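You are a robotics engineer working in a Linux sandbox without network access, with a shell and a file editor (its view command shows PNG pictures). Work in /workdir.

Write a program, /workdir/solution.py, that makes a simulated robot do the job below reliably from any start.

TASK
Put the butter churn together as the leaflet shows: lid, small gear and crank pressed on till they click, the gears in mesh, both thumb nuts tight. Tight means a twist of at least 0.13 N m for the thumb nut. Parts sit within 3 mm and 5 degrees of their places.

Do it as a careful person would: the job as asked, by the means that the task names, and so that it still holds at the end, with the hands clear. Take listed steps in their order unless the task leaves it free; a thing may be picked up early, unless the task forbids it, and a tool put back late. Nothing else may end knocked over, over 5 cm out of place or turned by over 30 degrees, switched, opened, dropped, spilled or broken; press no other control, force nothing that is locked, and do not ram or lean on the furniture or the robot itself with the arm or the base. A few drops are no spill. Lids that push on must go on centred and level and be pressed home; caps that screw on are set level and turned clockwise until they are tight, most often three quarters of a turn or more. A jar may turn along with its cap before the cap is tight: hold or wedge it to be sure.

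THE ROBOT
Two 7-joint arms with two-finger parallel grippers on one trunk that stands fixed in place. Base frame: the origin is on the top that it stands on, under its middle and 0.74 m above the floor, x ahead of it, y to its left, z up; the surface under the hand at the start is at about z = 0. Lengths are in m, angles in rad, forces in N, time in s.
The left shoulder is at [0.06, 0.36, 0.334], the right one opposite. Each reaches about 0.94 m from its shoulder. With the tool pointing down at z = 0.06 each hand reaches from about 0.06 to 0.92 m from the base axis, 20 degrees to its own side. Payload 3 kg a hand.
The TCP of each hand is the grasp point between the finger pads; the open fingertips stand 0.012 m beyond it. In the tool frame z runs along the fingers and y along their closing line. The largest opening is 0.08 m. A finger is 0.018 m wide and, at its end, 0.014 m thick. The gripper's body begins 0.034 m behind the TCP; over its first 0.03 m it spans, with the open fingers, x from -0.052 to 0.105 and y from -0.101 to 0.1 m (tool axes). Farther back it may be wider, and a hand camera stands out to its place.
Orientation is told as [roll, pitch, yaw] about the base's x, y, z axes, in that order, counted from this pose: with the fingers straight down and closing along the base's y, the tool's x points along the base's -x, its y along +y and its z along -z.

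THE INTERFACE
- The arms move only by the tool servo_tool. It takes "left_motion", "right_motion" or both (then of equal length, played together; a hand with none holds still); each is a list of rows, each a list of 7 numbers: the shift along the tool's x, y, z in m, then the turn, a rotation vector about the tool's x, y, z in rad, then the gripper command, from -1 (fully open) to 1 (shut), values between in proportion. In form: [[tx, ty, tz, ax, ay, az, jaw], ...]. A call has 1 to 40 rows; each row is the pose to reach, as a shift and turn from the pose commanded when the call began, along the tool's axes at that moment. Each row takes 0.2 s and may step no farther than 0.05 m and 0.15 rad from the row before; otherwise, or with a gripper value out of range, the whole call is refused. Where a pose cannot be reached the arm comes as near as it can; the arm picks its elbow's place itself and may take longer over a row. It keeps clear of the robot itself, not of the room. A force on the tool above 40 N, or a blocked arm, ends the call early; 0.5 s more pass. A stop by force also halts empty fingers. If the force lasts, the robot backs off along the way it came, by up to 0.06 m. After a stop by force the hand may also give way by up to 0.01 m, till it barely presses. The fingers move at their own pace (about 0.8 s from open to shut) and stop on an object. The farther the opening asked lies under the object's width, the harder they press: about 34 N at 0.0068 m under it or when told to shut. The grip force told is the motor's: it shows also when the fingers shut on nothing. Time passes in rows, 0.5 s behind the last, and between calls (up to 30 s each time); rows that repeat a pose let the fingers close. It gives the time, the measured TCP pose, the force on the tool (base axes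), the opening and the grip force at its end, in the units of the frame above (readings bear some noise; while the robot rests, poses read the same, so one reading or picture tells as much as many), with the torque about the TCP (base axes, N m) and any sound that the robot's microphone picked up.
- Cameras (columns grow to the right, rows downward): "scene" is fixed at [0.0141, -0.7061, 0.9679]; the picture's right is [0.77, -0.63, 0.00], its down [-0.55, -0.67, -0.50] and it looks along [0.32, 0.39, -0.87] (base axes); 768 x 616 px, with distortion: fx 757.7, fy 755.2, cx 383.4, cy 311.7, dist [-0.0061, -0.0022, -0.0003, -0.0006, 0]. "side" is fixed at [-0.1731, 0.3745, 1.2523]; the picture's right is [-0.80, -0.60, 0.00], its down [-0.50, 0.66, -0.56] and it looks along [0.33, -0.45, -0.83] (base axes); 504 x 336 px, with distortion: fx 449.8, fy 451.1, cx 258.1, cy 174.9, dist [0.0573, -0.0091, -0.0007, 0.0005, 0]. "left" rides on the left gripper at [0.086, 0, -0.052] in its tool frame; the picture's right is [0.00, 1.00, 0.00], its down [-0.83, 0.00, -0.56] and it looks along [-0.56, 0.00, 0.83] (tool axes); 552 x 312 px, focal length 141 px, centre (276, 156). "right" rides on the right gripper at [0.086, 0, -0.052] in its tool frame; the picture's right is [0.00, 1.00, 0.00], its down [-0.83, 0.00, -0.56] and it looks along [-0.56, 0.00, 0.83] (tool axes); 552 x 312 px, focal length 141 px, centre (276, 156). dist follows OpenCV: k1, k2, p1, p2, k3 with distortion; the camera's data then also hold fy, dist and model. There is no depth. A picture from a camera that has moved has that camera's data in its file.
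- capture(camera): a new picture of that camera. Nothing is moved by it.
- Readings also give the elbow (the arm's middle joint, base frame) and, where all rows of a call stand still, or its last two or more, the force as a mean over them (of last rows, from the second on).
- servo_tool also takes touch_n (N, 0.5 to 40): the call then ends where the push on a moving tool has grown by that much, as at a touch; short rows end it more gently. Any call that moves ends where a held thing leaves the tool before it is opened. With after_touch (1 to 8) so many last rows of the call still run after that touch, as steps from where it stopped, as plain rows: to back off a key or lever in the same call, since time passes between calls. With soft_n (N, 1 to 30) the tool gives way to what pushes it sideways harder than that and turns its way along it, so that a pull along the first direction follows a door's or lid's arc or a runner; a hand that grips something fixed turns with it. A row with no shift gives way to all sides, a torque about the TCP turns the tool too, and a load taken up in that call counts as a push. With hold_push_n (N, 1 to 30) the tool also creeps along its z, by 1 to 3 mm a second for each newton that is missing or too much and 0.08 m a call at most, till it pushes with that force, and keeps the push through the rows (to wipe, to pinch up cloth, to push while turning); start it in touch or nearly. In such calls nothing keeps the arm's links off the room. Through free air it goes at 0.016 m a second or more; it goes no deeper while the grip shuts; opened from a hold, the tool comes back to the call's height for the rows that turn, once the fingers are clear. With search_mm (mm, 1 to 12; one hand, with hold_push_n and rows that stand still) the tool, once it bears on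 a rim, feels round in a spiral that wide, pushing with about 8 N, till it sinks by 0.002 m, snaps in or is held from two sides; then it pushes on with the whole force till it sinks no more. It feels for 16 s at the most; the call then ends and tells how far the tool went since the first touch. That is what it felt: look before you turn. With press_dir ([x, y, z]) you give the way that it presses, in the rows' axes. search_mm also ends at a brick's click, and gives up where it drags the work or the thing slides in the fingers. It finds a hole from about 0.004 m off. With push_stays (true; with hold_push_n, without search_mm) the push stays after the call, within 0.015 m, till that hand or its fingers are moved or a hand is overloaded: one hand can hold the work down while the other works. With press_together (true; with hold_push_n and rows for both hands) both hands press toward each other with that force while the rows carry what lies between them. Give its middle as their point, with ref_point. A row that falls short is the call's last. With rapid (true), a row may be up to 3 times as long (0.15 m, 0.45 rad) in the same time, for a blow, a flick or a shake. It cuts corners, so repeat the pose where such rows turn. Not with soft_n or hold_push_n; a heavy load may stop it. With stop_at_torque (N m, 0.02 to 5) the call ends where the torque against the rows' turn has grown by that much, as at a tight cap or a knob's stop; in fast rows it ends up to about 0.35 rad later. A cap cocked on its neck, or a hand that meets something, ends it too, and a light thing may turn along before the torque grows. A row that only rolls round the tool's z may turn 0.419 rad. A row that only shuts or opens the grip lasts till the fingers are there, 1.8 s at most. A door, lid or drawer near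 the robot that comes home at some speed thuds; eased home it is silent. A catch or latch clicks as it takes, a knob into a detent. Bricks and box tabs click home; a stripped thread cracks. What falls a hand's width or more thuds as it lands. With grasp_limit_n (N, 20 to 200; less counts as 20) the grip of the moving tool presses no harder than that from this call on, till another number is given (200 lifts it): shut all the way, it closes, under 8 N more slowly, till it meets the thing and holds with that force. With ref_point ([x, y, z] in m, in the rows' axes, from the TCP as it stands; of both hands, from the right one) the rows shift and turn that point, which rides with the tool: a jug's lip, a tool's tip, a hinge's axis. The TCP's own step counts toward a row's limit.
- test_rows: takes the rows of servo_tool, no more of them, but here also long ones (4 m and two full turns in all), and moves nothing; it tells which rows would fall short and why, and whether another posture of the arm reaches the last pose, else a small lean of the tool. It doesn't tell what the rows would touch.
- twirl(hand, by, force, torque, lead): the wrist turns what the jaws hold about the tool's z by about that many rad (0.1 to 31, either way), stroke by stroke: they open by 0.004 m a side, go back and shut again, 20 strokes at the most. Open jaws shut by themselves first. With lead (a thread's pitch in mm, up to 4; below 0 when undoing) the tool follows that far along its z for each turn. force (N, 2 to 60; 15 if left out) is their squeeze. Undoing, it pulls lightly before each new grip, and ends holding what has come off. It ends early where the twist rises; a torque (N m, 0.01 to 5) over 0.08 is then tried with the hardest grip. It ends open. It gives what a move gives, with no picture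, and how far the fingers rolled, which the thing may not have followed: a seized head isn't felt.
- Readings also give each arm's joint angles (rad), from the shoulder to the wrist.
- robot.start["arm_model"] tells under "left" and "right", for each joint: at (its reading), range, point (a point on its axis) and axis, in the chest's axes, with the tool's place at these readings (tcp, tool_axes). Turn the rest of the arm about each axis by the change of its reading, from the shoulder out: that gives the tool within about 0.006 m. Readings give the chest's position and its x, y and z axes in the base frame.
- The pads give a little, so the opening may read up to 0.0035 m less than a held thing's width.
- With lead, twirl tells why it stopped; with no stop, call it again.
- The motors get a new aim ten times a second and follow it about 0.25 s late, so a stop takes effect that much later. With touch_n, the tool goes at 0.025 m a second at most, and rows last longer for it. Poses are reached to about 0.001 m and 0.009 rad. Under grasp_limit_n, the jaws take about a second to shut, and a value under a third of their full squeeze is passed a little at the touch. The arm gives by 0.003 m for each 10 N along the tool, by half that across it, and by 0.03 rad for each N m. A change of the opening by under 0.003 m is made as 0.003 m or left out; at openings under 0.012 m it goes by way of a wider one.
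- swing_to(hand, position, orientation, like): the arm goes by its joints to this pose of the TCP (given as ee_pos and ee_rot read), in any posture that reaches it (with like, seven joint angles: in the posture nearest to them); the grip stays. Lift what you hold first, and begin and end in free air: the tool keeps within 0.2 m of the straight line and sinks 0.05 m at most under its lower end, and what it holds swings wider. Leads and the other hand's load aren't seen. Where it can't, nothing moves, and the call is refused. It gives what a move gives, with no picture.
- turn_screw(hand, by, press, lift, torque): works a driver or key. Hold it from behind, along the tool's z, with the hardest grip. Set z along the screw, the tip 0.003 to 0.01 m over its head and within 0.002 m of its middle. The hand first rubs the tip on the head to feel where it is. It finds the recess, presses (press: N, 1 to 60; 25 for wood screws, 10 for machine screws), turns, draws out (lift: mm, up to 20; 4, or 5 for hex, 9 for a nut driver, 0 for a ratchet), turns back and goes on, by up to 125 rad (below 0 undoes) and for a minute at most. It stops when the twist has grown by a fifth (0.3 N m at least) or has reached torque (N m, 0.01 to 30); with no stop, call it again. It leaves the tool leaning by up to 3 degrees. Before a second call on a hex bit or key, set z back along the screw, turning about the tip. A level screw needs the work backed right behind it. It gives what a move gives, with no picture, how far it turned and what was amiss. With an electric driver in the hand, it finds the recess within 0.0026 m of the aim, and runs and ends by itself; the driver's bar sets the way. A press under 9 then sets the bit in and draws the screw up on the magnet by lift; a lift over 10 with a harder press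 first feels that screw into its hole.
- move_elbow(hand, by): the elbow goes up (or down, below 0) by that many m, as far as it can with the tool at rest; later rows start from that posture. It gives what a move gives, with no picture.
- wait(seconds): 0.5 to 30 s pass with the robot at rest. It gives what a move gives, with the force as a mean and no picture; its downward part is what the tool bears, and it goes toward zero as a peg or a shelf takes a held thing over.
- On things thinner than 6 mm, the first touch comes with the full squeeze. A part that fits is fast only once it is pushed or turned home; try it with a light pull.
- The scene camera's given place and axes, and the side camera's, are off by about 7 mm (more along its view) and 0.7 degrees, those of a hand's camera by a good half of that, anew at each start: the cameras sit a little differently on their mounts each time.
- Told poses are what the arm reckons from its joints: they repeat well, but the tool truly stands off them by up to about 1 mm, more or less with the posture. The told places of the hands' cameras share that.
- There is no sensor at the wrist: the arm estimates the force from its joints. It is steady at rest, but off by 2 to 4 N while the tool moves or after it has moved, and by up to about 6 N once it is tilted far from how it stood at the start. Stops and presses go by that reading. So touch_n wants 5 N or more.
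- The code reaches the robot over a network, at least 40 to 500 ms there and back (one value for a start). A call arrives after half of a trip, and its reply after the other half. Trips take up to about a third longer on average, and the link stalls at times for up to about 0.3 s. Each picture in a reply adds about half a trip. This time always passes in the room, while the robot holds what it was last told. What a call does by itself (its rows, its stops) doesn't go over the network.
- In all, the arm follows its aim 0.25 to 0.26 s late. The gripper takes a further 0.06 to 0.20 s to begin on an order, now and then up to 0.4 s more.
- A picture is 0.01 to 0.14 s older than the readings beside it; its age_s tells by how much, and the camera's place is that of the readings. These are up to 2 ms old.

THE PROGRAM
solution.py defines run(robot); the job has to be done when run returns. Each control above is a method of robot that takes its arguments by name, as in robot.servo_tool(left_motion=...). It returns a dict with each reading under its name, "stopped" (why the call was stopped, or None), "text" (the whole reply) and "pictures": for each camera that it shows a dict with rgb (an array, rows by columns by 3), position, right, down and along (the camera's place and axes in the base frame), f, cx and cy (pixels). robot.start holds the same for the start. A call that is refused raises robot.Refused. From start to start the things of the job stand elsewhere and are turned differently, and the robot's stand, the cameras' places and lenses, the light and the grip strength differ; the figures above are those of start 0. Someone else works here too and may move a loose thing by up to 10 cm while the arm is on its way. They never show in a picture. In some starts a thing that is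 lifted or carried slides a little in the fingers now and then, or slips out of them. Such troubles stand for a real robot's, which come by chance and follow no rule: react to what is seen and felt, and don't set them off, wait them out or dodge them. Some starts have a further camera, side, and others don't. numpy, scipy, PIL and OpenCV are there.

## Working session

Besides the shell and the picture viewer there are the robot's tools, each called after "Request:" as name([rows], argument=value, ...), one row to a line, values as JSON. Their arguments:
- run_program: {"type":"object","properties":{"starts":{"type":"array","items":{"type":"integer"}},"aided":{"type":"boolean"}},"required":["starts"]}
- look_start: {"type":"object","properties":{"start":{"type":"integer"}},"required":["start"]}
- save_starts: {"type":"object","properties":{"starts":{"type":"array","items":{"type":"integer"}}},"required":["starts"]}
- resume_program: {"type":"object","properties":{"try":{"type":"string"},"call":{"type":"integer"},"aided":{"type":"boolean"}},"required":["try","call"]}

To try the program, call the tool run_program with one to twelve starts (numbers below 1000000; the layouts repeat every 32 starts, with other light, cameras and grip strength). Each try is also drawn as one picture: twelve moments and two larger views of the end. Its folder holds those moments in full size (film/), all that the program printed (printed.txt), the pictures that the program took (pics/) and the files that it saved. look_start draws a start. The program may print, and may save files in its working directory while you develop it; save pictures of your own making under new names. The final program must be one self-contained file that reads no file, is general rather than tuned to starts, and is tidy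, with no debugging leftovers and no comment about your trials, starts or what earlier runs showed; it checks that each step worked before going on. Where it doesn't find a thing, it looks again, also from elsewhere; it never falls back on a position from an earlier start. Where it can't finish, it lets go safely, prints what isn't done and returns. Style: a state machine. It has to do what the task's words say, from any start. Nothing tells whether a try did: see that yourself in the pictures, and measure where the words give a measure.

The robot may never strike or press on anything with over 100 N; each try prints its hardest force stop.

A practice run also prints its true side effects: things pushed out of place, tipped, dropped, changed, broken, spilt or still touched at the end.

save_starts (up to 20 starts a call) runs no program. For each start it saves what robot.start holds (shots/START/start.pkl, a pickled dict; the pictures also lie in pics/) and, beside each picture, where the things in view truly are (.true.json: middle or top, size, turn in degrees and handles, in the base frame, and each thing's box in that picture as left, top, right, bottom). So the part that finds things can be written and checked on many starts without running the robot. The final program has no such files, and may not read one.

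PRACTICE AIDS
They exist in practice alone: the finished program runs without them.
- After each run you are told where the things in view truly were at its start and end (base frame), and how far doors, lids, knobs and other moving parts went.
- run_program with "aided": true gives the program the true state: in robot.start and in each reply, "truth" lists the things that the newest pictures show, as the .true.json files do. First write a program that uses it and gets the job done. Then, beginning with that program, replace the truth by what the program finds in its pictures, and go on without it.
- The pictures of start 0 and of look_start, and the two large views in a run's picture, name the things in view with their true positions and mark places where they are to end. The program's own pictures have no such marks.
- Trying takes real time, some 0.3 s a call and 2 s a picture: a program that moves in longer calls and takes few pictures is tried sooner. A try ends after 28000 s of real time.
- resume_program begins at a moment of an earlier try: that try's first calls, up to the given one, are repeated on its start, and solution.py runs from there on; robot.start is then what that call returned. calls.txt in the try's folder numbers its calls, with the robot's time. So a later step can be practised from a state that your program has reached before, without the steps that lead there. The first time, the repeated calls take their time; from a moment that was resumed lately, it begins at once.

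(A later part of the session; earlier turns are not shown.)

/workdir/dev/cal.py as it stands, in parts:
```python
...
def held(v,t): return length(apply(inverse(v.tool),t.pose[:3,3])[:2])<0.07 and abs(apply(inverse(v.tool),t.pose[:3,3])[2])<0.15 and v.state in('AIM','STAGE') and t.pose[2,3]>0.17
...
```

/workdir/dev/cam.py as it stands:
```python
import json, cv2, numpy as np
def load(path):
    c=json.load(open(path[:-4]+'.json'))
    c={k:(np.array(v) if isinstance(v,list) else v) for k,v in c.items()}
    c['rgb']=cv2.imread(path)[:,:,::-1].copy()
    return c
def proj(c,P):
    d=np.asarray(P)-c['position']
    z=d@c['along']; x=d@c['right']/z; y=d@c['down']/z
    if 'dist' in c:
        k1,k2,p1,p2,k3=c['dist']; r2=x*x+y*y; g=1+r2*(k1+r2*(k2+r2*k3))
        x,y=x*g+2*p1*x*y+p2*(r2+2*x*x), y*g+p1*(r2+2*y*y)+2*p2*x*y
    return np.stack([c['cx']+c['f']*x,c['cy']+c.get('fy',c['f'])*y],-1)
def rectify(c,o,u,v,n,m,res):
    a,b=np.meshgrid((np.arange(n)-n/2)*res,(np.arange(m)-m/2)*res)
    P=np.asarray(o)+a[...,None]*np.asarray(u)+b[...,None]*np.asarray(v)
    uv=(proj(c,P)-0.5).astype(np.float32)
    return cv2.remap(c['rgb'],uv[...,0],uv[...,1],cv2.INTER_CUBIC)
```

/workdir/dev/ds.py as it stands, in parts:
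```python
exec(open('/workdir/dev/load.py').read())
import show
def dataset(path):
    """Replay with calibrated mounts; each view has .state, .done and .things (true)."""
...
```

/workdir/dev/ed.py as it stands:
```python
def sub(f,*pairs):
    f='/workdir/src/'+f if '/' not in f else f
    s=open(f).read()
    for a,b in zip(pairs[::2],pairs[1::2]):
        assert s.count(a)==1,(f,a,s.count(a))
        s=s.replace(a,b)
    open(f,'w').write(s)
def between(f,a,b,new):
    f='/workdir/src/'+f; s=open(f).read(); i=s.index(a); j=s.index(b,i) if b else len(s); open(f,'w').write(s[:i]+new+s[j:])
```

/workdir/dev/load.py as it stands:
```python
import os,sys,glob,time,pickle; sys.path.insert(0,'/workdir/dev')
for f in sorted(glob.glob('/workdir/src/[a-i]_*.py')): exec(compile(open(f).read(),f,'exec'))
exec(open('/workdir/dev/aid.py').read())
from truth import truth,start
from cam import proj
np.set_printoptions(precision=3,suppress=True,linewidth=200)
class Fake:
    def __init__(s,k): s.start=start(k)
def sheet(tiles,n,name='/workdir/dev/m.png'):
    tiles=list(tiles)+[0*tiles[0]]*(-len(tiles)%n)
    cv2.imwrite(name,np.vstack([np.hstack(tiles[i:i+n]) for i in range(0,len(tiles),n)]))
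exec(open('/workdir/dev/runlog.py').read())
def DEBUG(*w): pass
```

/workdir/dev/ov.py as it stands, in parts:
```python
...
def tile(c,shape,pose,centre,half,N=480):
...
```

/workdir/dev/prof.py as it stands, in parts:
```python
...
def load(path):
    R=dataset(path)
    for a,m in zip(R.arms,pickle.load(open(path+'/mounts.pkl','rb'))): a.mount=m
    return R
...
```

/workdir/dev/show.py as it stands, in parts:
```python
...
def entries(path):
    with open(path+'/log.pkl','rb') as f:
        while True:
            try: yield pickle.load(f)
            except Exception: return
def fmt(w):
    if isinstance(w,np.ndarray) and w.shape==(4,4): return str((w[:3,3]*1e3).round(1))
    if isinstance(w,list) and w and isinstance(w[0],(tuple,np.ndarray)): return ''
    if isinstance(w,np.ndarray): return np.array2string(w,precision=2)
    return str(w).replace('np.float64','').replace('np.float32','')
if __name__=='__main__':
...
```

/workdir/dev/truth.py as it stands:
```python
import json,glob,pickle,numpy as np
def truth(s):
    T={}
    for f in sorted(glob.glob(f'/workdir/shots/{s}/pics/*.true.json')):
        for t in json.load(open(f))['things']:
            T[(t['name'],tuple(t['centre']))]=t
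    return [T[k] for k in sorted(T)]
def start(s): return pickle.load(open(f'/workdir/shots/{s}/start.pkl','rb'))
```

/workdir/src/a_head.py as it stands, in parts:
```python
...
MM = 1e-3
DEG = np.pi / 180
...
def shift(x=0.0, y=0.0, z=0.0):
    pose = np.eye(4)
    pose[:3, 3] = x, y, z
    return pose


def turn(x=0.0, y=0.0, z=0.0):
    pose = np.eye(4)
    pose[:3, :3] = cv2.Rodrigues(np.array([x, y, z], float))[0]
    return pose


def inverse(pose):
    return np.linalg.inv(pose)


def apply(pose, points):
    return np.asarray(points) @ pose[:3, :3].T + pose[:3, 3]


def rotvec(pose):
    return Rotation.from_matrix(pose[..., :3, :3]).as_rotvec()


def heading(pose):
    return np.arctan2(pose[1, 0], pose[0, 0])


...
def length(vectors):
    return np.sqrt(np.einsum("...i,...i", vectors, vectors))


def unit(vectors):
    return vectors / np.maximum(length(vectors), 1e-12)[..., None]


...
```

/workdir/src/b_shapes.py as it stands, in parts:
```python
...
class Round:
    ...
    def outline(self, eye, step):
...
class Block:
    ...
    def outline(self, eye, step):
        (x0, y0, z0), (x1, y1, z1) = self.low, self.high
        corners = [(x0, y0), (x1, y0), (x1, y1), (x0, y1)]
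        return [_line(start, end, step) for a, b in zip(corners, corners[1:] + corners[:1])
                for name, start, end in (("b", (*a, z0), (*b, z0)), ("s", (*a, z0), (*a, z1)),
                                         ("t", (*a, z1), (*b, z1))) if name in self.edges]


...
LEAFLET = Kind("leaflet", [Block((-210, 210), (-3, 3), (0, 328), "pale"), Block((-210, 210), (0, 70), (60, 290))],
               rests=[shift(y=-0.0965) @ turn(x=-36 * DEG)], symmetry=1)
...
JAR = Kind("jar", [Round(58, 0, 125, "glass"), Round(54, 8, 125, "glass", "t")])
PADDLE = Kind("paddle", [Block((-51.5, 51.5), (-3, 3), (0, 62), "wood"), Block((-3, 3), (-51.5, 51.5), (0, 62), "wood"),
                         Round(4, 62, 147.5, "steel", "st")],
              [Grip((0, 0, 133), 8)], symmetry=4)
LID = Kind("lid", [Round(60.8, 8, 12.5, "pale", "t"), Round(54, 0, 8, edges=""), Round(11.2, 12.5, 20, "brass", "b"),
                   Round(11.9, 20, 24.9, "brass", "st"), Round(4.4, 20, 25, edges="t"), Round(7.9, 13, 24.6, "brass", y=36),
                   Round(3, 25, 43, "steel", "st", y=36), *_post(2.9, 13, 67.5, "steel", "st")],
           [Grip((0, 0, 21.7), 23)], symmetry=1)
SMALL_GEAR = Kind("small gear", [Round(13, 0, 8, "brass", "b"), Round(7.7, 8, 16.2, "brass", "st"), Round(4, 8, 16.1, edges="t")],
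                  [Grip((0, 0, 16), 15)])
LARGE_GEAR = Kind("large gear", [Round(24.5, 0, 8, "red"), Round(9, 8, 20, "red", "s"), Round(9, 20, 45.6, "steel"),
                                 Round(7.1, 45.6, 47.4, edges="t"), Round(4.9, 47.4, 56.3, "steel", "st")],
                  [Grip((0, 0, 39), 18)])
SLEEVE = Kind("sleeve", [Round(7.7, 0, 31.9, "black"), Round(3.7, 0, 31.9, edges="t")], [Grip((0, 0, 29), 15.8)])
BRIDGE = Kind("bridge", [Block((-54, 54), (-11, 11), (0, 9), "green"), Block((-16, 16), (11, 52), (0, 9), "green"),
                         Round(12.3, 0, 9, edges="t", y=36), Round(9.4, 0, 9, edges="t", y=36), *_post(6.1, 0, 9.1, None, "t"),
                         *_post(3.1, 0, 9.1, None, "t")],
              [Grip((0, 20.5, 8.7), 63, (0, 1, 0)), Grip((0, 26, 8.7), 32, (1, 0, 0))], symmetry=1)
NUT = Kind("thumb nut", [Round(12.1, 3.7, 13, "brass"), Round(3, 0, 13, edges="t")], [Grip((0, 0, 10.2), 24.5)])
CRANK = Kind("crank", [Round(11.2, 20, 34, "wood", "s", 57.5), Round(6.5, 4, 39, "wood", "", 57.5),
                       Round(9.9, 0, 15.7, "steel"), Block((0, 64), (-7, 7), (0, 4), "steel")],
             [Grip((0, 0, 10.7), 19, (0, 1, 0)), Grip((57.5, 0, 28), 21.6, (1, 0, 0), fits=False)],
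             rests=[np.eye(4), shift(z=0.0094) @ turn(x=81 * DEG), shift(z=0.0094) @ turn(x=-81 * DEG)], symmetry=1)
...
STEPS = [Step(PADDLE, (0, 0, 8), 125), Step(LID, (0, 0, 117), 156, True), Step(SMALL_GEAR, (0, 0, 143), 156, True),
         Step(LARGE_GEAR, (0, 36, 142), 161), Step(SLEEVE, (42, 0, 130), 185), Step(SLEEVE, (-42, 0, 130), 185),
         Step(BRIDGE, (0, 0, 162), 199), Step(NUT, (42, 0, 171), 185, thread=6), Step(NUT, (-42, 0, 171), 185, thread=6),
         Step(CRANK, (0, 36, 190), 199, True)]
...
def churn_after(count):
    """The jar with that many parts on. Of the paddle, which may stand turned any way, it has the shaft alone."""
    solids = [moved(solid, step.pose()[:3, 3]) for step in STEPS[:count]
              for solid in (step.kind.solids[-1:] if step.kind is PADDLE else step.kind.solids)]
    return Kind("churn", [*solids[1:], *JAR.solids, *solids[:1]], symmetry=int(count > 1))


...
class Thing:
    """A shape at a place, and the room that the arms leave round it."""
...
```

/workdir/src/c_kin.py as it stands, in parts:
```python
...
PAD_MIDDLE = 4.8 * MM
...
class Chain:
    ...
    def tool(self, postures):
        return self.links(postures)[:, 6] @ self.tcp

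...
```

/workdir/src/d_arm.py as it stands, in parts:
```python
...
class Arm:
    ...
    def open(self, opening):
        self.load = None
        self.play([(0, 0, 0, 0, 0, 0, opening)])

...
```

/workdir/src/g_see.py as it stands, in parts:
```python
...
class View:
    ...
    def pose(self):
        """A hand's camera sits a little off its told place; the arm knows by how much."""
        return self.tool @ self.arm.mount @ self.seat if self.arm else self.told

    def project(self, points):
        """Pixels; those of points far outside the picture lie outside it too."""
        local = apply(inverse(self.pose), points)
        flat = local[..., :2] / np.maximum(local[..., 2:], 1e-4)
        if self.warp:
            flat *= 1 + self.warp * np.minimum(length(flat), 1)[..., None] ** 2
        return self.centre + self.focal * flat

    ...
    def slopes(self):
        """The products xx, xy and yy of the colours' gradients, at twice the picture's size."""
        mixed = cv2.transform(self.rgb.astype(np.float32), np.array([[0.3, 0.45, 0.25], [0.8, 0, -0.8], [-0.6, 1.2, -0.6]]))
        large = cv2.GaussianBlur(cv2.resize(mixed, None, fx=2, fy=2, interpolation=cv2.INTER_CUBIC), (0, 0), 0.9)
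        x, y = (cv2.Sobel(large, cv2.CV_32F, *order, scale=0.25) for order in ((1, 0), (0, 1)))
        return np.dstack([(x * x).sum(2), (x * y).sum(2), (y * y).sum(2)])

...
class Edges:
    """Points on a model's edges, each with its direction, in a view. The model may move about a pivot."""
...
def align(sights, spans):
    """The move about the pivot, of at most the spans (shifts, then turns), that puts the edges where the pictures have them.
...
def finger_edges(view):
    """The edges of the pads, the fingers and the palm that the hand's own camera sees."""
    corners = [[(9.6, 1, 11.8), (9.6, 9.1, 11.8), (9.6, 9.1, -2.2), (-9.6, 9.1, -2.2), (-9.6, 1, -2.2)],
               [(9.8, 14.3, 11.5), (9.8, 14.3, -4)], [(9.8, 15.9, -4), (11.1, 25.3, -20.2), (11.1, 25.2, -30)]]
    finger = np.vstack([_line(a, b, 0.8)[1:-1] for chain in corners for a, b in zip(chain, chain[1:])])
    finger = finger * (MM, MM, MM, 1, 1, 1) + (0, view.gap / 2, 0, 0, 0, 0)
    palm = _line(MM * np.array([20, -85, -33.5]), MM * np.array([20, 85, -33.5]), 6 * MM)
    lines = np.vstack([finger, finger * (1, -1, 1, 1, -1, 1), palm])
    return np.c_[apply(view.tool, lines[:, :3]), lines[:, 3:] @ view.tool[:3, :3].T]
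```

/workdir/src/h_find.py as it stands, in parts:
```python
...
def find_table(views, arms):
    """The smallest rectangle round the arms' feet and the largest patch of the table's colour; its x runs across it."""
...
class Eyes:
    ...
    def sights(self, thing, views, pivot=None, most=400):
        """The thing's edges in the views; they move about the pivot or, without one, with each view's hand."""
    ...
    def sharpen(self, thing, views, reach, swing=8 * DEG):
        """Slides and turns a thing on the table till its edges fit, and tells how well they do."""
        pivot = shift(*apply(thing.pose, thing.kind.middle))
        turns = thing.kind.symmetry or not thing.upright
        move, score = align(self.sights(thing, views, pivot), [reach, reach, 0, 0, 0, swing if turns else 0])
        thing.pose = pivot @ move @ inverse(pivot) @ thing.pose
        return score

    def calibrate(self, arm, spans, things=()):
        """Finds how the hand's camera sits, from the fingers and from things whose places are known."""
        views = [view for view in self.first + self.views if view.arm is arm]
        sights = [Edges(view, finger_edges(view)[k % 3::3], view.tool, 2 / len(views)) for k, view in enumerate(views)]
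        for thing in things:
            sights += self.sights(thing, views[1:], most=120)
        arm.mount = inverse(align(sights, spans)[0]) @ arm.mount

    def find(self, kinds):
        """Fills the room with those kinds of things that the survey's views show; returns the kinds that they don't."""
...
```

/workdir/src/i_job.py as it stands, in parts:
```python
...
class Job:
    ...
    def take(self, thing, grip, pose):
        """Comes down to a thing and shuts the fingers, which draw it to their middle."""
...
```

```bash
cd /workdir; ps aux --sort=-%mem | head -5 | cut -c1-200; free -m; cat /tmp/a.txt /tmp/b.txt; ls dev/fing3.py
```

```text
USER       PID %CPU %MEM    VSZ   RSS TTY      STAT START   TIME COMMAND
root         1  0.3  0.3  67664 13116 ?        S<Ll 10:43   1:08 /process_api --firecracker-init --addr 0.0.0.0:2024 --max-ws-buffer-size 32768 --block-local-connections --log-vsock-port 5002 --contro
agent     5779  0.0  0.1   5392  4320 ?        Ss   16:25   0:00 bash /dev/fd/3
agent     5792  0.0  0.1   7112  4228 ?        R    16:25   0:00 ps aux --sort=-%mem
               total        used        free      shared  buff/cache   available
Mem:            3984         284        3796          13          54        3699
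Swap:              0           0           0
022_start60 left 76 1.21 true [-3.   2.6  2.  -0.2  0.4 -0.4] online-true [-0.1 -0.1  2.  -0.  -0.1 -0.1] at tcp [-0.2  0.1  1.9]
022_start60 right 57 1.15 true [  5.4   2.1 -10.3   0.2   0.    0.3] online-true [ 1.2 -0.4  3.  -0.  -0.2 -0.2] at tcp [ 1.  -0.1  2.7]
022_start40 left 28 1.21 true [-8.2 -1.3  4.5  0.2 -0.  -0.2] online-true [ 0.4  0.   2.6 -0.  -0.   0. ] at tcp [0.4 0.  2.6]
022_start40 right 47 1.25 true [-3.3  2.1  3.2  0.4 -0.1  0.4] online-true [ 1.2 -0.4  2.6 -0.1 -0.  -0.2] at tcp [1.2 0.1 2.6]
022_start35 left 50 1.15 true [ 2.6  0.6 -1.2  0.4  0.1  0.1] online-true [ 0.5  0.1  2.1 -0.  -0.1 -0.1] at tcp [0.4 0.2 2. ]
022_start35 right 32 1.27 true [ 1.1 -1.  -1.   0.3  0.1  0. ] online-true [ 1.1 -0.1  2.7 -0.2 -0.2 -0. ] at tcp [0.9 0.  2.4]
022_start37 left 50 1.13 true [-2.4 -1.9  5.  -0.1  0.1 -0.2] online-true [ 1.1  0.5  2.6  0.2 -0.   0.1] at tcp [1.1 0.2 2.6]
022_start37 right 30 1.26 true [ 3.2 -1.7  1.1  0.2  0.   0.1] online-true [ 1.1  0.4  3.  -0.1 -0.2  0. ] at tcp [1.  0.5 2.8]
022_start51 left 39 1.18 true [-6.1 -0.3  4.7 -0.2 -0.3 -0.1] online-true [ 0.4 -0.1  2.5 -0.1  0.1  0. ] at tcp [ 0.5 -0.   2.6]ls: cannot access 'dev/fing3.py': No such file or directory
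```

```bash
cd /workdir; export OMP_NUM_THREADS=1; cat > dev/fing3.py <<'E'
exec(open('/workdir/dev/prof.py').read().split("if __name__=='__main__':\n  for")[0])
tiles=[]
for path in sys.argv[1:]:
    R=load(path)
    for arm in R.arms:
        vs=[v for v in R.views+R.eyes.first if v.arm is arm and not getattr(v,'state','')in('AIM','STAGE')]
        v=sorted(vs,key=lambda v:abs(v.gap-0.036))[0]; z=7; c=(v.project(apply(v.tool,(0,0,-0.008)))-(45,25)).astype(int)
        im=cv2.resize(v.rgb[c[1]:c[1]+70,c[0]:c[0]+90,::-1],None,fx=z,fy=z,interpolation=cv2.INTER_CUBIC)
        for p in (v.project(finger_edges(v)[:,:3])-c)*z: cv2.circle(im,(int(p[0]),int(p[1])),1,(255,0,255),-1)
        tiles.append(im)
sheet(tiles,2)
E
timeout 200 python dev/cal.py runs/022_start32; timeout 200 python dev/cal.py runs/022_start51; timeout 100 python dev/fing3.py runs/022_start{35,60}
```

```text
022_start32 left 37 1.27 true [-6.7  0.9  1.5  0.1  0.1 -0.1] online-true [ 0.6 -1.   2.5 -0.1 -0.1 -0.1] at tcp [ 0.5 -0.8  2.4]
022_start32 right 31 1.24 true [-2.5 -3.4  0.8  0.  -0.3 -0.3] online-true [ 1.5 -0.1  1.2 -0.1  0.1  0.2] at tcp [ 1.6 -0.3  1.3]
022_start51 left 39 1.18 true [-6.1 -0.3  4.7 -0.2 -0.3 -0.1] online-true [ 0.4 -0.1  2.5 -0.1  0.1  0. ] at tcp [ 0.5 -0.   2.6]
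022_start51 right 48 1.38 true [-3.1 -2.5  6.2 -0.3 -0.4 -0.2] online-true [1.7 1.  1.5 0.1 0.2 0.1] at tcp [1.8 0.7 1.7]
```

View /workdir/dev/m.png

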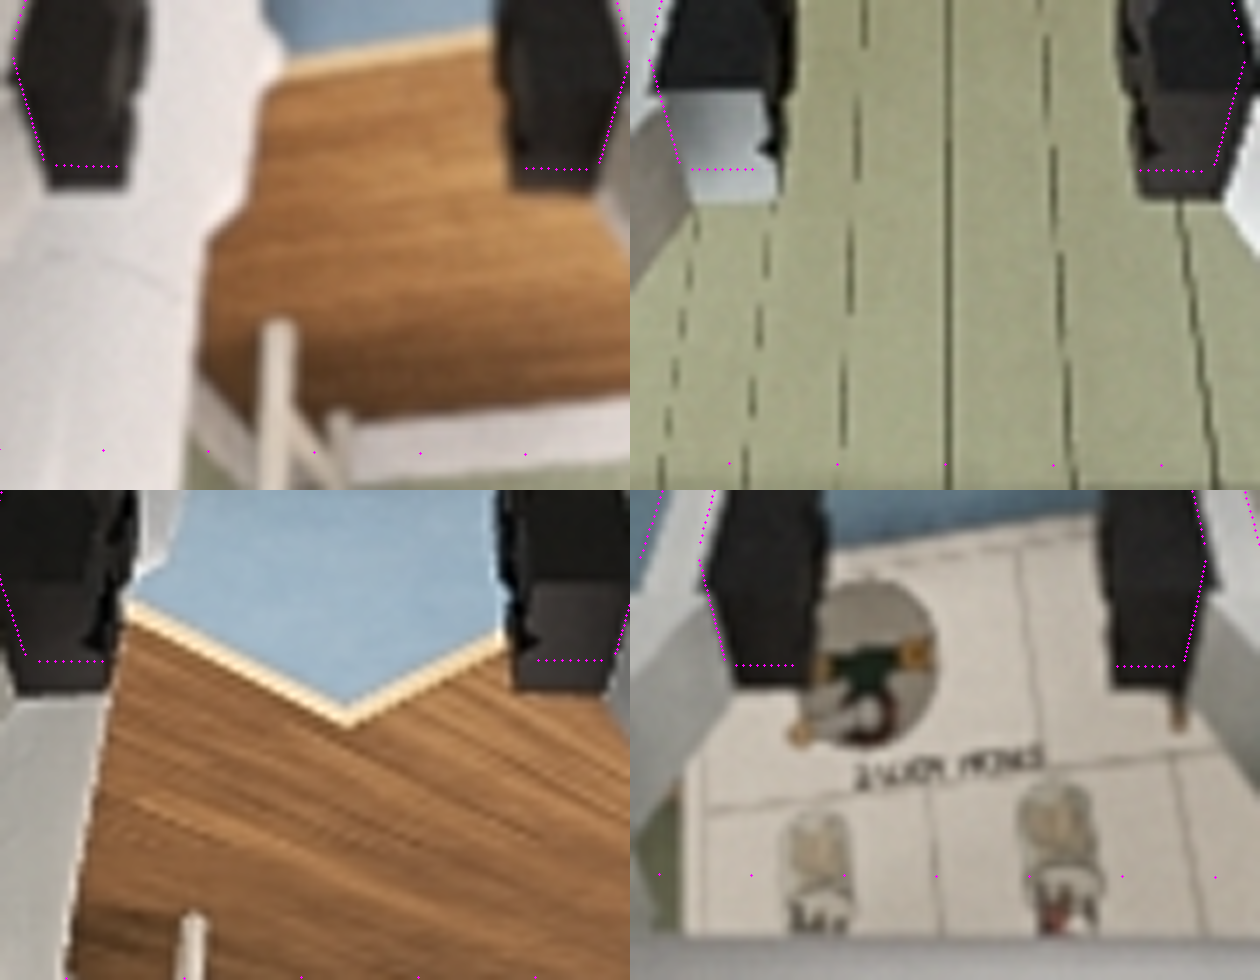

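```bash
cd /workdir; export OMP_NUM_THREADS=1; cat > dev/fing4.py <<'E'
exec(open('/workdir/dev/prof.py').read().split("if __name__=='__main__':\n  for")[0])
V=[]
for path in sorted(glob.glob('runs/022*')):
    R=load(path)
    for arm in R.arms:
        vs=sorted([v for v in R.views if v.arm is arm],key=lambda v:v.gap)
        for v in [vs[int(k)] for k in np.linspace(0,len(vs)-1,7)]:
            s=v.slopes[2*110:2*290,2*130:2*420].astype(np.float32).copy(); del v.__dict__['slopes']
            V.append((s,inverse(v.pose)@v.tool,v.gap,v.focal,v.centre))
    del R
pickle.dump(V,open('dev/fingV.pkl','wb'))
E
timeout 300 python dev/fing4.py; cat > dev/fing5.py <<'E'
exec(open('/workdir/dev/load.py').read())
from scipy.optimize import minimize
V=pickle.load(open('dev/fingV.pkl','rb')); print(sorted(round(v[2]*1e3) for v in V))
def score(chain,mirror=True,n=10):
    L=np.vstack([np.c_[np.linspace(a,b,n+2)[1:-1],np.tile(unit(np.subtract(b,a)),(n,1))] for a,b in zip(chain,chain[1:])])*(MM,MM,MM,1,1,1); tot=[]
    for s,T,gap,f,c in V:
        l=L+(0,gap/2*mirror,0,0,0,0); l=np.vstack([l,l*(1,-1,1,1,-1,1)])
        pr=lambda p:(lambda q:c+f*q[:,:2]/q[:,2:])(apply(T,p))
        px=pr(l[:,:3]); nn=unit(pr(l[:,:3]+MM*l[:,3:])-px)[:,::-1]*(1,-1)
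        xx,xy,yy=cv2.remap(s,np.float32((px-(130,110))*2-0.5)[None],None,cv2.INTER_CUBIC)[0].T
        ac=np.maximum(xx*nn[:,0]**2+2*xy*nn[:,0]*nn[:,1]+yy*nn[:,1]**2,0)
        tot.append((np.log1p(np.sqrt(ac)/5)-0.6*np.log1p(np.sqrt(np.maximum(xx+yy-ac,0))/5)).mean())
    return np.mean(tot)
def fit(name,f,p0,**k):
    r=minimize(lambda p:-score(f(*p),**k),p0,method='Nelder-Mead',options=dict(initial_simplex=np.vstack([p0,p0+np.eye(len(p0))*1.0]),xatol=0.03,fatol=1e-4)); print(name,r.x.round(2),round(-r.fun,3),'from',round(score(f(*p0),**k),3),flush=True)
fit('pad',lambda xf,xb,y,zt,zb:[(xf,1,zt),(xf,y,zt),(xf,y,zb),(xb,y,zb),(xb,1,zb)],np.array([8.8,-10.4,9.1,9.3,-4.7]))
fit('inner',lambda xf,y,zt,zb:[(xf,y,zt),(xf,y,zb)],np.array([9,14.3,9,-6.5]))
fit('slant',lambda x,y,z,X,Y,Z:[(x,y,z),(X,Y,Z),(X,Y,Z-9)],np.array([9,15.9,-6.5,10.3,25.3,-22.7]))
fit('palm',lambda x,z:[(x,5,z),(x,80,z)],np.array([19.2,-36]),mirror=False)
E
timeout 500 python dev/fing5.py
```

```text
[8, 8, 8, 8, 8, 8, 12, 12, 14, 15, 15, 15, 15, 15, 15, 17, 17, 17, 17, 20, 20, 20, 21, 21, 23, 24, 24, 24, 24, 24, 26, 27, 27, 27, 27, 28, 28, 28, 28, 28, 28, 28, 28, 28, 30, 30, 30, 31, 31, 31, 32, 34, 34, 35, 35, 35, 37, 37, 37, 37, 44, 44, 48, 60, 63, 75, 80, 80, 80, 80, 80, 80, 80, 80, 80, 80, 80, 80, 80, 80, 80, 80, 80, 80]
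pad [  9.97 -10.88   8.7    8.29  -4.46] 1.588 from 1.517
inner [ 9.2  14.17  8.42 -5.88] 1.122 from 1.1
slant [  9.18  15.25  -6.1   10.41  25.09 -22.27] 0.958 from 0.94
palm [ 19.52 -35.16] 0.317 from 0.212
```

```bash
cd /workdir; grep -il "table\|floor" runs/0[01]*/printed.txt | head; grep -h -i "table\|touch" runs/00*/printed.txt | cut -c1-200 | head -20; sed -n 1,25p dev/fing2.py | cut -c1-200
```

```text
lid touch: t=40.1 p=[236.2  -5.6 144.8] rpy=[  0.   -0.2 -68.8] F=[ 0.9  0.3 -2.4] M=[0.18 0.06 0.02] gap=0.0227 gf=44.2 stopped in row 12 (left hand): the force on the tool changed by as much as was 
small touch: t=64.2 p=[236.2  -6.2 156.1] rpy=[ -0.1   0.3 -68.7] F=[ 0.8 -0.4 -0.5] M=[0.07 0.04 0.02] gap=0.0263 gf=43.7 stops so far: 1, the hardest at 40 N | stopped in row 8 (left hand): the forc
large touch: t=91.7 p=[271.8 -16.  185.7] rpy=[ -0.3  -0.3 -68.8] F=[ 0.  -0.4  0.3] M=[ 0.06  0.03 -0.01] gap=0.0173 gf=43.6 stops so far: 1, the hardest at 40 N | stopped in row 9 (left hand): the f
sleeve touch: t=118.3 p=[226.7 -47.  213.7] rpy=[  0.2   0.  -15.2] F=[ 0.   0.5 -0.9] M=[-0.02 -0.04  0.01] gap=0.0151 gf=43.7 stops so far: 1, the hardest at 40 N | stopped in row 4 (left hand): the
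sleeve touch: t=140.3 p=[248.2  34.  197.3] rpy=[  0.3   0.2 -15.3] F=[ 0.3  0.5 -0.2] M=[0.   0.07 0.05] gap=0.0 gf=32.7 stops so far: 1, the hardest at 40 N | stopped in row 9 (left hand): the force
import sys; sys.path.insert(0,'/workdir/dev')
import numpy as np, cv2, pickle
from scipy.spatial.transform import Rotation as Rot
from scipy.optimize import least_squares
from scipy.sparse import lil_matrix
from truth import start
CAM=np.array([0.086,0,-0.052])
al=np.array([-0.086,0,0.127]); al/=np.linalg.norm(al)
CR=np.array([[0,1,0],np.cross(al,[0,1,0]),al]).T
def pr(x,P):
    R=CR@Rot.from_rotvec(x[3:]).as_matrix(); d=(P-CAM-x[:3])@R
    return d[:,:2]/d[:,2:]*141.3+[276,156]
names='w zt z1 p wf o1 o2 z2 w3 o3 z3 w4 o4 k bz bx zt2'.split()
g0=np.array([8.8,11.8,-3,9,8.8,14.3,15.5,-4,10.3,25.5,-21,10.4,25.3,16.5,-33,14,11.5])
W=np.full(len(g0),0.05); W[[names.index(n) for n in ('zt','zt2','z2')]]=30
def segs(g):
    w,zt,z1,p,wf,o1,o2,z2,w3,o3,z3,w4,o4,k,bz,bx,zt2=g
    # start, end, polarity (+1: brighter on the left of travel for the +y finger), count
    return [((w,1,zt),(w,p,zt),5),((w,p,zt),(w,p,z1),8),((w,p,z1),(-w,p,z1),6),((-w,p,z1),(-w,1,z1),5),
            ((wf,o1,zt2),(wf,o1,-4),8),((wf,o2,z2),(w3,o3,z3),14),((w3,o3,z3),(w4,o4,-30),8),((-wf,p,z1),(-w3,k,-20),8)]
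def points(g,gap):
    P=[];T=[];ID=[]
    for i,(a,b,n) in enumerate(segs(g)):
        a=np.array(a)*1e-3;b=np.array(b)*1e-3
        for sg in (1,-1):
```

```bash
cd /workdir; export OMP_NUM_THREADS=1; cat > /tmp/e.py <<'E'
exec(open('/workdir/dev/ed.py').read())
sub('g_see.py','''[[(9.6, 1, 11.8), (9.6, 9.1, 11.8), (9.6, 9.1, -2.2), (-9.6, 9.1, -2.2), (-9.6, 1, -2.2)],
               [(9.8, 14.3, 11.5), (9.8, 14.3, -4)], [(9.8, 15.9, -4), (11.1, 25.3, -20.2), (11.1, 25.2, -30)]]''',
'''[[(10, 1, 8.3), (10, 8.7, 8.3), (10, 8.7, -4.5), (-10.9, 8.7, -4.5), (-10.9, 1, -4.5)],
               [(9.2, 14.2, 8.4), (9.2, 14.2, -5.9)], [(9.2, 15.3, -6.1), (10.4, 25.1, -22.3), (10.4, 25.1, -31.3)]]''',
'[20, -85, -33.5]','[19.5, -85, -35.2]','[20, 85, -33.5]','[19.5, 85, -35.2]')
E
python /tmp/e.py; cat dev/t14.py; cat > dev/t19.py <<'E'
exec(open('/workdir/dev/prof.py').read().split("if __name__=='__main__':\n  for")[0])
def survey_of(path):
    R=dataset(path); true=pickle.load(open(path+'/mounts.pkl','rb')); E=R.eyes; room=R.room
    for a in R.arms: a.mount=np.eye(4)
    n=next(v.n for v in R.views if v.state!='SURVEY'); E.views=[v for v in R.views if v.n<n]; room.table=find_table(E.first+E.views,R.arms)
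    E.tour=lambda *a:None; views=E.views
    def err(): return ' '.join(str(np.r_[(inverse(m)@a.mount)[:3,3]/MM,rotvec(inverse(m)@a.mount)/DEG].round(1)) for a,m in zip(R.arms,true))
    for a in R.arms: E.calibrate(a,[0.011]*3+[0]*3)
    print(path,len(views),'fingers',err())
    missing=E.find([LEAFLET,PADDLE,LID,churn_after(0),LARGE_GEAR,BRIDGE,CRANK,SLEEVE,SLEEVE,NUT,NUT,SMALL_GEAR])
    for _ in range(2):
        for a in R.arms: E.calibrate(a,[0.002]*3+[0.012]*3,room.things)
        for t in room.things: E.sharpen(t,views,4*MM,3*DEG)
    print('   then',err(),missing)
    T=[t for v in views for t in v.things]
    print('   ',[(t.kind.name[:5],round(min(length(t.pose[:2,3]-u.pose[:2,3]) for u in T)/MM,1)) for t in room.things])
    pickle.dump([a.mount for a in R.arms],open(path+'/online.pkl','wb'))
if __name__=='__main__':
    for path in sys.argv[1:]: survey_of(path)
E
timeout 500 python dev/t19.py runs/022* | sed 's/np.float64//g'
```

```text
exec(open('/workdir/dev/load.py').read())
for path in sys.argv[1:]:
    R=Replay(path); R.views=R.views[::len(R.views)//12+1]; true=[true_thing(t) for t in R.T.values()]; E=R.eyes; E.views=R.views; room=R.room; room.table=find_table(E.first+R.views,R.arms); t0=time.time()
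    for a in R.arms: E.calibrate(a,[0.011]*3+[0]*3)
    miss=E.find([LEAFLET,PADDLE,LID,JAR,LARGE_GEAR,BRIDGE,CRANK,SLEEVE,SLEEVE,NUT,NUT,SMALL_GEAR]); t1=time.time()
    def report(sc):
        out=''
        for th,s in zip(room.things,sc):
            kind=th.kind; t=min([t for t in true if t.kind is kind or kind is NUT and t.kind is SMALL_GEAR],key=lambda t:length(t.pose[:3,3]-th.pose[:3,3])); p=th.pose
            ang=0 if not kind.symmetry else wrap(heading(p@inverse(t.pose))*kind.symmetry)/kind.symmetry/DEG
            out+=f'|{t.kind.name[:2]} {length(t.pose[:2,3]-p[:2,3])*1e3:.1f}'+(f'/{ang:.0f}' if kind.symmetry else '')+f' {s*10:.0f}'
            if kind is NUT: out+=f',{E.sharpen(Thing(SMALL_GEAR,p),E.views,0.002)*10:.0f}' if not room.things.remove(th) else ''; room.things.insert(0,th)
        return out
    for k in range(2):
        for a in R.arms[::-1]:
            m=a.mount; E.calibrate(a,[0.002]*3+[0.012]*3,room.things)
        sc=[E.sharpen(t,E.views,0.004,3*DEG) for t in room.things]
    L=list(room.things); rep=''
    for th,s in zip(L,sc):
        kind=th.kind; t=min([t for t in true if t.kind is kind or kind is NUT and t.kind is SMALL_GEAR],key=lambda t:length(t.pose[:3,3]-th.pose[:3,3])); p=th.pose
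        ang=0 if not kind.symmetry else wrap(heading(p@inverse(t.pose))*kind.symmetry)/kind.symmetry/DEG
        rep+=f'|{t.kind.name[:2]} {length(t.pose[:2,3]-p[:2,3])*1e3:.1f}'+(f'/{ang:.0f}' if kind.symmetry else '')+f' {s*10:.0f}'
        if kind is NUT: th.kind=SMALL_GEAR; rep+=f',{E.sharpen(th,E.views,0.002)*10:.0f}'
    print(path[-2:],[k.name for k in miss],rep,(rotvec(R.arms[1].mount)/DEG).round(1),f'{t1-t0:.0f} {time.time()-t1:.0f}s',flush=True)
runs/022_start32 9 fingers [-0.4 -0.7  0.5 -0.1 -0.1  0.1] [ 0.7 -0.2 -0.4 -0.   0.4  0.3]
   then [-0.4 -0.7  0.5 -0.1 -0.1 -0. ] [ 0.7 -0.3 -0.6  0.  -0.   0.2] []
    [('leafl', (6.4)), ('paddl', (1.0)), ('lid', (1.5)), ('churn', (0.6)), ('large', (2.8)), ('bridg', (0.4)), ('crank', (1.3)), ('sleev', (1.4)), ('sleev', (1.1)), ('thumb', (1.1)), ('thumb', (1.2)), ('small', (1.0))]
runs/022_start35 11 fingers [-0.5  0.2  0.1 -0.4 -0.1 -0.1] [ 0.  -0.   0.6 -0.3 -0.1 -0. ]
   then [-0.6  0.2  0.2  0.   0.  -0.1] [ 0.  -0.1  0.6 -0.1 -0.  -0.1] []
    [('leafl', (2.7)), ('paddl', (1.8)), ('lid', (1.3)), ('churn', (0.6)), ('large', (1.0)), ('bridg', (0.6)), ('crank', (2.2)), ('sleev', (0.8)), ('sleev', (1.7)), ('thumb', (0.7)), ('thumb', (0.7)), ('small', (1.0))]
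runs/022_start37 10 fingers [ 0.3  0.2  0.3  0.1 -0.1  0.2] [-0.   0.6  0.7 -0.2 -0.  -0.1]
   then [0.3 0.2 0.3 0.1 0.  0.1] [ 0.1  0.7  0.7  0.  -0.1 -0. ] []
    [('leafl', (8.8)), ('paddl', (1.2)), ('lid', (0.9)), ('churn', (1.0)), ('large', (0.8)), ('bridg', (1.1)), ('crank', (1.5)), ('sleev', (0.8)), ('sleev', (0.4)), ('small', (0.6)), ('thumb', (1.1)), ('thumb', (1.1))]
runs/022_start40 10 fingers [-0.4  0.1  0.4 -0.2  0.   0.2] [ 0.3  0.1  0.8 -0.4  0.1 -0.4]
   then [-0.4  0.1  0.4 -0.1  0.   0.1] [ 0.1  0.1  0.8 -0.1 -0.1 -0.2] []
    [('leafl', (13.8)), ('paddl', (0.8)), ('lid', (1.3)), ('churn', (0.3)), ('large', (0.9)), ('bridg', (1.0)), ('crank', (1.0)), ('sleev', (1.0)), ('sleev', (0.4)), ('thumb', (1.5)), ('thumb', (0.9)), ('small', (1.1))]
runs/022_start51 9 fingers [-0.4  0.1  0.9  0.2  0.3  0.1] [ 1.1  0.6 -0.5  0.3  0.4  0.2]
   then [-0.4 -0.   0.7 -0.1  0.2 -0. ] [ 0.9  0.6 -0.5  0.1  0.  -0.1] []
    [('leafl', (4.8)), ('paddl', (1.9)), ('lid', (0.7)), ('churn', (1.1)), ('large', (0.6)), ('bridg', (1.2)), ('crank', (1.9)), ('sleev', (1.3)), ('sleev', (1.1)), ('thumb', (1.2)), ('small', (0.4)), ('thumb', (2.1))]
runs/022_start60 9 fingers [-1.1  0.4  0.   0.2 -0.4  0.4] [ 0.1 -0.2  0.6 -0.2 -0.  -0.3]
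   then [-1.1  0.2  0.1 -0.  -0.2  0. ] [ 0.1 -0.1  0.6 -0.1 -0.1 -0.2] []
    [('leafl', (3.5)), ('paddl', (0.7)), ('lid', (0.4)), ('churn', (0.5)), ('large', (1.1)), ('bridg', (0.3)), ('crank', (2.8)), ('sleev', (0.4)), ('sleev', (0.3)), ('thumb', (1.5)), ('thumb', (1.5)), ('small', (0.5))]
```

```bash
cd /workdir; export OMP_NUM_THREADS=1; cat > dev/t20.py <<'E'
exec(open('/workdir/dev/prof.py').read().split("if __name__=='__main__':\n  for")[0])
from collections import defaultdict
S=defaultdict(list); rng=np.random.default_rng(0)
def jig(t,s=2*MM): return Thing(t.kind,shift(*rng.uniform(-s,s,2))@t.pose)
def true_churn(v,done):
    j=[t for t in v.things if t.kind is (LID if done>1 else JAR)]
    return Thing(churn_after(done),shift(*j[0].pose[:2,3])@turn(z=heading(j[0].pose))) if j else None
def online(path):
    R=dataset(path)
    for a,m in zip(R.arms,pickle.load(open(path+'/online.pkl','rb'))): a.mount=m
    return R
if __name__=='__main__':
  for path in sys.argv[1:]:
    R=online(path); E=R.eyes; room=R.room
    for v in R.views:
        if v.done>9 or v.state not in('PICK','AIM','CHECK'): continue
        step=STEPS[v.done]; k=step.kind; tool=lambda d:(v.tool[:3,:3].T@d/MM)
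        cand=[t for t in v.things if t.kind is k]
        if not cand: continue
        t=min(cand,key=lambda t:length(t.pose[:2,3]-v.tool[:2,3])); room.things=[]
        if v.state=='PICK' and v.tool[2,3]<t.kind.grips[0].point[2]*MM+0.08 and t.upright:
            u=jig(t); s=E.sharpen(u,[v],8*MM); S['pick',k.name].append(np.r_[tool(u.pose[:3,3]-t.pose[:3,3])[:2],s])
        c=true_churn(v,v.done)
        if v.state=='AIM' and c and t.pose[2,3]<step.entry*MM+0.025 and t.pose[2,3]>0.1:
            u=jig(t,MM); v.load=[u]; pivot=v.tool@shift(z=PAD_MIDDLE); sights=[Edges(v,outline(v,u),pivot)]
            m,s=align(sights,[6*MM,1.5*MM,0,0,0,5*DEG*bool(k.symmetry)]); m2,s2=align(sights,[6*MM,1.5*MM,8*MM,0,15*DEG,5*DEG*bool(k.symmetry)])
            p,p2=(pivot@x@inverse(pivot)@u.pose for x in(m,m2)); u.pose=p
            w=jig(c); sc=E.sharpen(w,[v],8*MM); at=step.pose()
            eh=tool(p[:3,3]-t.pose[:3,3]); ec=tool((w.pose@at-c.pose@at)[:3,3])
            S['aim',k.name].append(np.r_[eh[:2],s,ec[:2],sc,(eh-ec)[:2],tool(p2[:3,3]-t.pose[:3,3])[[0,2]],s2-s])
        if v.state=='CHECK' and c:
            w=jig(c); room.things=[w]; sc=E.sharpen(w,[v],6*MM); part=Thing(k,shift(*(w.pose@step.pose())[:3,3])@turn(z=heading(t.pose)))
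            m,s=align(E.sights(part,[v],part.pose),[MM,MM,0.02,0,0,8*DEG*bool(k.symmetry)])
            S['check',k.name].append(np.r_[tool((w.pose-c.pose)[:3,3])[:2],sc,(m[2,3]+part.pose[2,3]-t.pose[2,3])/MM,s])
        v.__dict__.pop('slopes',None)
  np.set_printoptions(precision=1,floatmode='fixed')
  for key in sorted(S): a=np.array(S[key]); print(*key,len(a),a.mean(0),'sd',a.std(0))
E
timeout 500 python dev/t20.py runs/022*
```

```text
aim bridge 7 [-0.2  0.4  1.4 -0.1  0.4  1.3 -0.1 -0.0 -1.4  0.9  0.2] sd [1.6 0.3 0.2 0.9 0.4 0.1 0.9 0.5 1.3 0.6 0.1]
aim crank 4 [ 0.0  0.3  1.5  0.4  0.3  1.3 -0.4 -0.0 -1.1  0.5  0.1] sd [1.6 0.5 0.2 0.7 1.2 0.1 1.9 1.1 1.1 0.4 0.1]
aim large gear 7 [ 1.1  0.3  1.0 -0.1  0.7  1.4  1.2 -0.4  1.1 -0.3  0.0] sd [0.6 0.6 0.1 0.5 0.8 0.1 0.7 0.4 0.6 0.5 0.0]
aim lid 6 [-0.2 -0.1  1.3 -0.9 -0.1  0.8  0.7 -0.0 -0.8  0.7  0.1] sd [1.0 0.5 0.1 0.8 0.8 0.1 0.5 0.5 1.0 0.5 0.0]
aim paddle 6 [ 0.7 -0.1  1.1 -0.4 -0.0  0.7  1.1 -0.1 -2.4  3.2  0.1] sd [1.1 0.5 0.1 0.9 0.8 0.0 0.5 0.4 1.9 1.4 0.0]
aim sleeve 13 [-0.1 -0.1  1.5 -0.2 -0.2  1.2  0.1  0.1 -0.5  0.2  0.0] sd [0.6 0.8 0.2 0.8 0.9 0.1 0.6 0.6 1.0 0.6 0.0]
aim small gear 6 [ 0.5  0.1  1.3  0.4  0.2  1.3  0.1 -0.1 -1.5  1.0  0.0] sd [0.6 0.4 0.1 0.5 0.6 0.1 0.8 0.4 1.0 0.6 0.0]
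aim thumb nut 10 [ 0.2  0.1  1.6  0.1  0.2  1.2  0.2 -0.1 -1.4  1.0  0.0] sd [0.7 0.6 0.1 0.8 0.8 0.1 0.9 0.5 0.9 0.6 0.0]
check bridge 5 [-0.5  0.3  0.9  0.5  1.1] sd [1.2 0.5 0.1 1.0 0.2]
check crank 3 [ 0.2  0.3  1.1 -0.1  1.4] sd [0.3 0.8 0.1 0.6 0.2]
check large gear 6 [-0.1  0.6  1.1 -0.8  1.1] sd [0.4 0.7 0.1 0.7 0.0]
check lid 6 [ 0.8 -0.2  0.4  0.3  1.3] sd [1.0 1.6 0.0 0.5 0.1]
check paddle 6 [-0.5 -0.1  0.7 -0.4  1.1] sd [0.9 0.7 0.1 0.7 0.1]
check sleeve 11 [-0.1  0.1  1.2 -0.3  1.6] sd [0.8 0.9 0.1 0.6 0.2]
check small gear 6 [ 0.3  0.3  1.2 -0.5  1.2] sd [0.6 0.6 0.1 0.4 0.2]
check thumb nut 7 [-0.0 -0.1  1.1 -0.7  1.5] sd [0.5 0.6 0.1 0.7 0.1]
pick bridge 9 [-0.4  0.6  1.4] sd [1.2 0.9 0.2]
pick crank 5 [1.3 0.3 1.4] sd [0.4 0.7 0.1]
pick large gear 8 [0.5 0.1 1.1] sd [0.6 0.8 0.1]
pick lid 8 [-0.4 -0.4  1.5] sd [1.0 0.7 0.1]
pick paddle 8 [0.7 0.1 1.3] sd [1.0 0.5 0.1]
pick sleeve 14 [0.6 0.3 1.4] sd [0.9 0.8 0.3]
pick small gear 8 [0.1 0.3 1.5] sd [0.6 1.0 0.2]
pick thumb nut 12 [0.1 0.1 1.6] sd [1.1 0.9 0.1]
```

```bash
cd /workdir; export OMP_NUM_THREADS=1; cat > dev/held.py <<'E'
import sys; sys.path.insert(0,'/workdir/dev')
from show import *
from scipy.spatial.transform import Rotation
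NM=['paddle','lid','small gear','large gear','sleeve','sleeve','bridge','nut','nut','crank']
for path in sys.argv[1:]:
    print('==',path); last=None; line=''
    for n,name,kw,r in entries(path):
        if name=='note':
            if r[1]=='state':
                st,done=r[2:4]
                if st=='RECOVER': line+=f' RECOVER@{n}'
            if r[1]=='take': print(line); line=f'{NM[done]} take@{n} {r[3]}'
        elif name=='capture' and st in('AIM','STAGE','SURVEY') and done<10:
            s=kw['camera']; p=np.array(r[s+'_ee_pos']); R=Rotation.from_euler('xyz',r[s+'_ee_rot']).as_matrix()@np.diag([-1,1,-1])
            c=[t for t in r.get('truth') or [] if t['name'].endswith(NM[done])]
            if c:
                t=min(c,key=lambda t:np.linalg.norm(t['centre']-p)); e=f" {(R.T@(t['centre']-p)*1e3).round()}/{t['tilt']}" if st!='SURVEY' else f" S{t['centre']}/{t['tilt']}"
                if e!=last: line+=e
                last=e
    print(line)
E
python dev/held.py runs/022_start{32,37} runs/021_start37 | cut -c1-260; python dev/show.py runs/022_start37 calls 22 42 | cut -c1-200 | grep -n -i "g=0\.\|thud\|stopped\|take\|RECO" | head
```

```text
== runs/022_start32
13:  36 servo l 4 {} p=[571.9 386.7 255.5] r=[   0.    -0.1 -164.8] F=[ 2.  -0.9 -1.1] Mz=0.03 g=0.0 stopped in row 3 (left hand): the held thing left 
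14: <RECOVER c36 t72>Traceback (most recent call last):
  File "/workdir/dev/held.py", line 14, in <module>
    s=kw['camera']; p=np.array(r[s+'_ee_pos']); R=Rotation.from_euler('xyz',r[s+'_ee_rot']).as_matrix()@np.diag([-1,1,-1])
                               ~^^^^^^^^^^^^^
KeyError: 'right_ee_pos'
```

```bash
cd /workdir; export OMP_NUM_THREADS=1; python - <<'E'
s=open('dev/held.py').read()
s=s.replace("s=kw['camera']; p=np.array(r[s+'_ee_pos']); R=Rotation.from_euler('xyz',r[s+'_ee_rot'])","s=kw['camera']; p=np.array(mv[s+'_ee_pos']); R=Rotation.from_euler('xyz',mv[s+'_ee_rot'])")
s=s.replace("        elif name=='capture' and","        elif name!='capture':\n            mv=r\n            if 'left the' in (r.get('stopped') or ''): line+=f' LEFT@{n} z={min(r[\"left_ee_pos\"][2],r[\"right_ee_pos\"][2])} '+' '.join(l for l in r['text'].splitlines() if 'heard' in l)\n        elif name=='capture' and")
open('dev/held.py','w').write(s)
E
python dev/held.py runs/022_start{32,37} runs/021_start37 | cut -c1-260
```

```text
== runs/022_start32
 S[0.492, -0.096, 0.074]/0
paddle take@35 [ -0.1   0.  137.6] [-2.  0. 64.]/0 [-2. -0. 64.]/0
lid take@60 [-0.3 -0.1 26.9] LEFT@61 z=0.1683  RECOVER@61 S[0.476, -0.311, 0.034]/0
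lid take@99 [ 0.   0.1 26. ] LEFT@100 z=0.2179 heard: thud RECOVER@100 S[0.469, -0.309, 0.034]/0
lid take@140 [-0.1 -0.  26.6] [-0. -0. -8.]/0 [-1.  0. -8.]/0
small gear take@168 [-0.1  0.  20.8] [-1.  0. 13.]/0 [ -2.   1. 242.]/0
small gear take@191 [ 0.   0.  20.6] [-3. -0. 12.]/1 [-2.  0. 13.]/1
large gear take@222 [-0.5  0.2 43.8] [-4. -0. 15.]/0 [-4.  1. 15.]/0 [ -4.   2. 221.]/0
large gear take@246 [ 0.7 -0.1 44. ] [-3.  0. 15.]/0 [-3. -0. 15.]/0
sleeve take@273 [-0.3 -0.3 33.7] [-3.  0. 18.]/1 [-2.  0. 18.]/0 [-2. -0. 18.]/1 RECOVER@292
== runs/022_start37
 S[0.569, 0.386, 0.074]/0
paddle take@35 [ -0.4  -0.3 137.3] LEFT@36 z=0.2555  RECOVER@36 S[0.566, 0.383, 0.074]/0
paddle take@71 [ -1.2  -0.3 137.8] [-4.  1. 64.]/0
lid take@97 [-0.   0.1 27.3] [-3.  1. -6.]/1 [-3.  1. -7.]/1
small gear take@126 [ 0.2  0.  20.7] [-3. -0. 13.]/0 [-3.  1. 13.]/0
large gear take@156 [-0.5  0.2 44.4] [-5.  0. 15.]/0 [-5. -0. 15.]/0
sleeve take@182 [-0.  -0.1 33.4] [-4. -1. 17.]/0 [-3.  0. 17.]/0
sleeve take@210 [-8.   0.  34.7] [-7. -0. 19.]/1 [-5.  0. 18.]/0 [-40.  -1. 149.]/0
sleeve take@232 [-0.7 -0.1 33.8] [-3. -1. 18.]/0
bridge take@258 [ -2.2 -20.5  15.4] [-5. -0. 10.]/0 [-3.  0. 11.]/0 [-47.   0. 180.]/0
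bridge take@278 [-25.9   0.   13.9] LEFT@279 z=0.1431  RECOVER@279 S[0.167, -0.163, 0.005]/0
bridge take@316 [25.6  0.1 14. ] [ 2.  1. 10.]/2 [ 2.  0. 10.]/3 [ 1.  1. 10.]/0
nut take@344 [-0.2  0.  14.8] LEFT@346 z=0.2809 heard: thud RECOVER@346
== runs/021_start37
 S[0.569, 0.386, 0.074]/0
paddle take@40 [ -0.6   0.3 138. ] [-4.  1. 64.]/0 [-4.  1. 64.]/2 RECOVER@54 S[0.408, 0.065, 0.082]/0
paddle take@88 [ 33.7   0.  135.6] [14. -1. 56.]/1 [14. -0. 55.]/0 [ 42.   1. 171.]/0
paddle take@108 [ -0.2   0.3 137.5] [-4. -0. 63.]/0 [-4. -1. 63.]/3 RECOVER@122 S[0.406, 0.063, 0.082]/0
paddle take@157 [ 34.7  -0.3 135.2] [15. -0. 56.]/0 [15. -1. 56.]/0 [ 45.  -0. 171.]/0
paddle take@178 [  1.    0.7 137.3] [-4.  0. 64.]/0 [-3.  0. 64.]/2 RECOVER@195 S[0.407, 0.065, 0.082]/0
paddle take@233 [ 35.7  -0.3 135.3] [16.  0. 55.]/0 [15. -0. 56.]/0 [ 46.   1. 171.]/0
paddle take@257 [  0.    0.3 138.1] [-4.  0. 64.]/0 RECOVER@280
```

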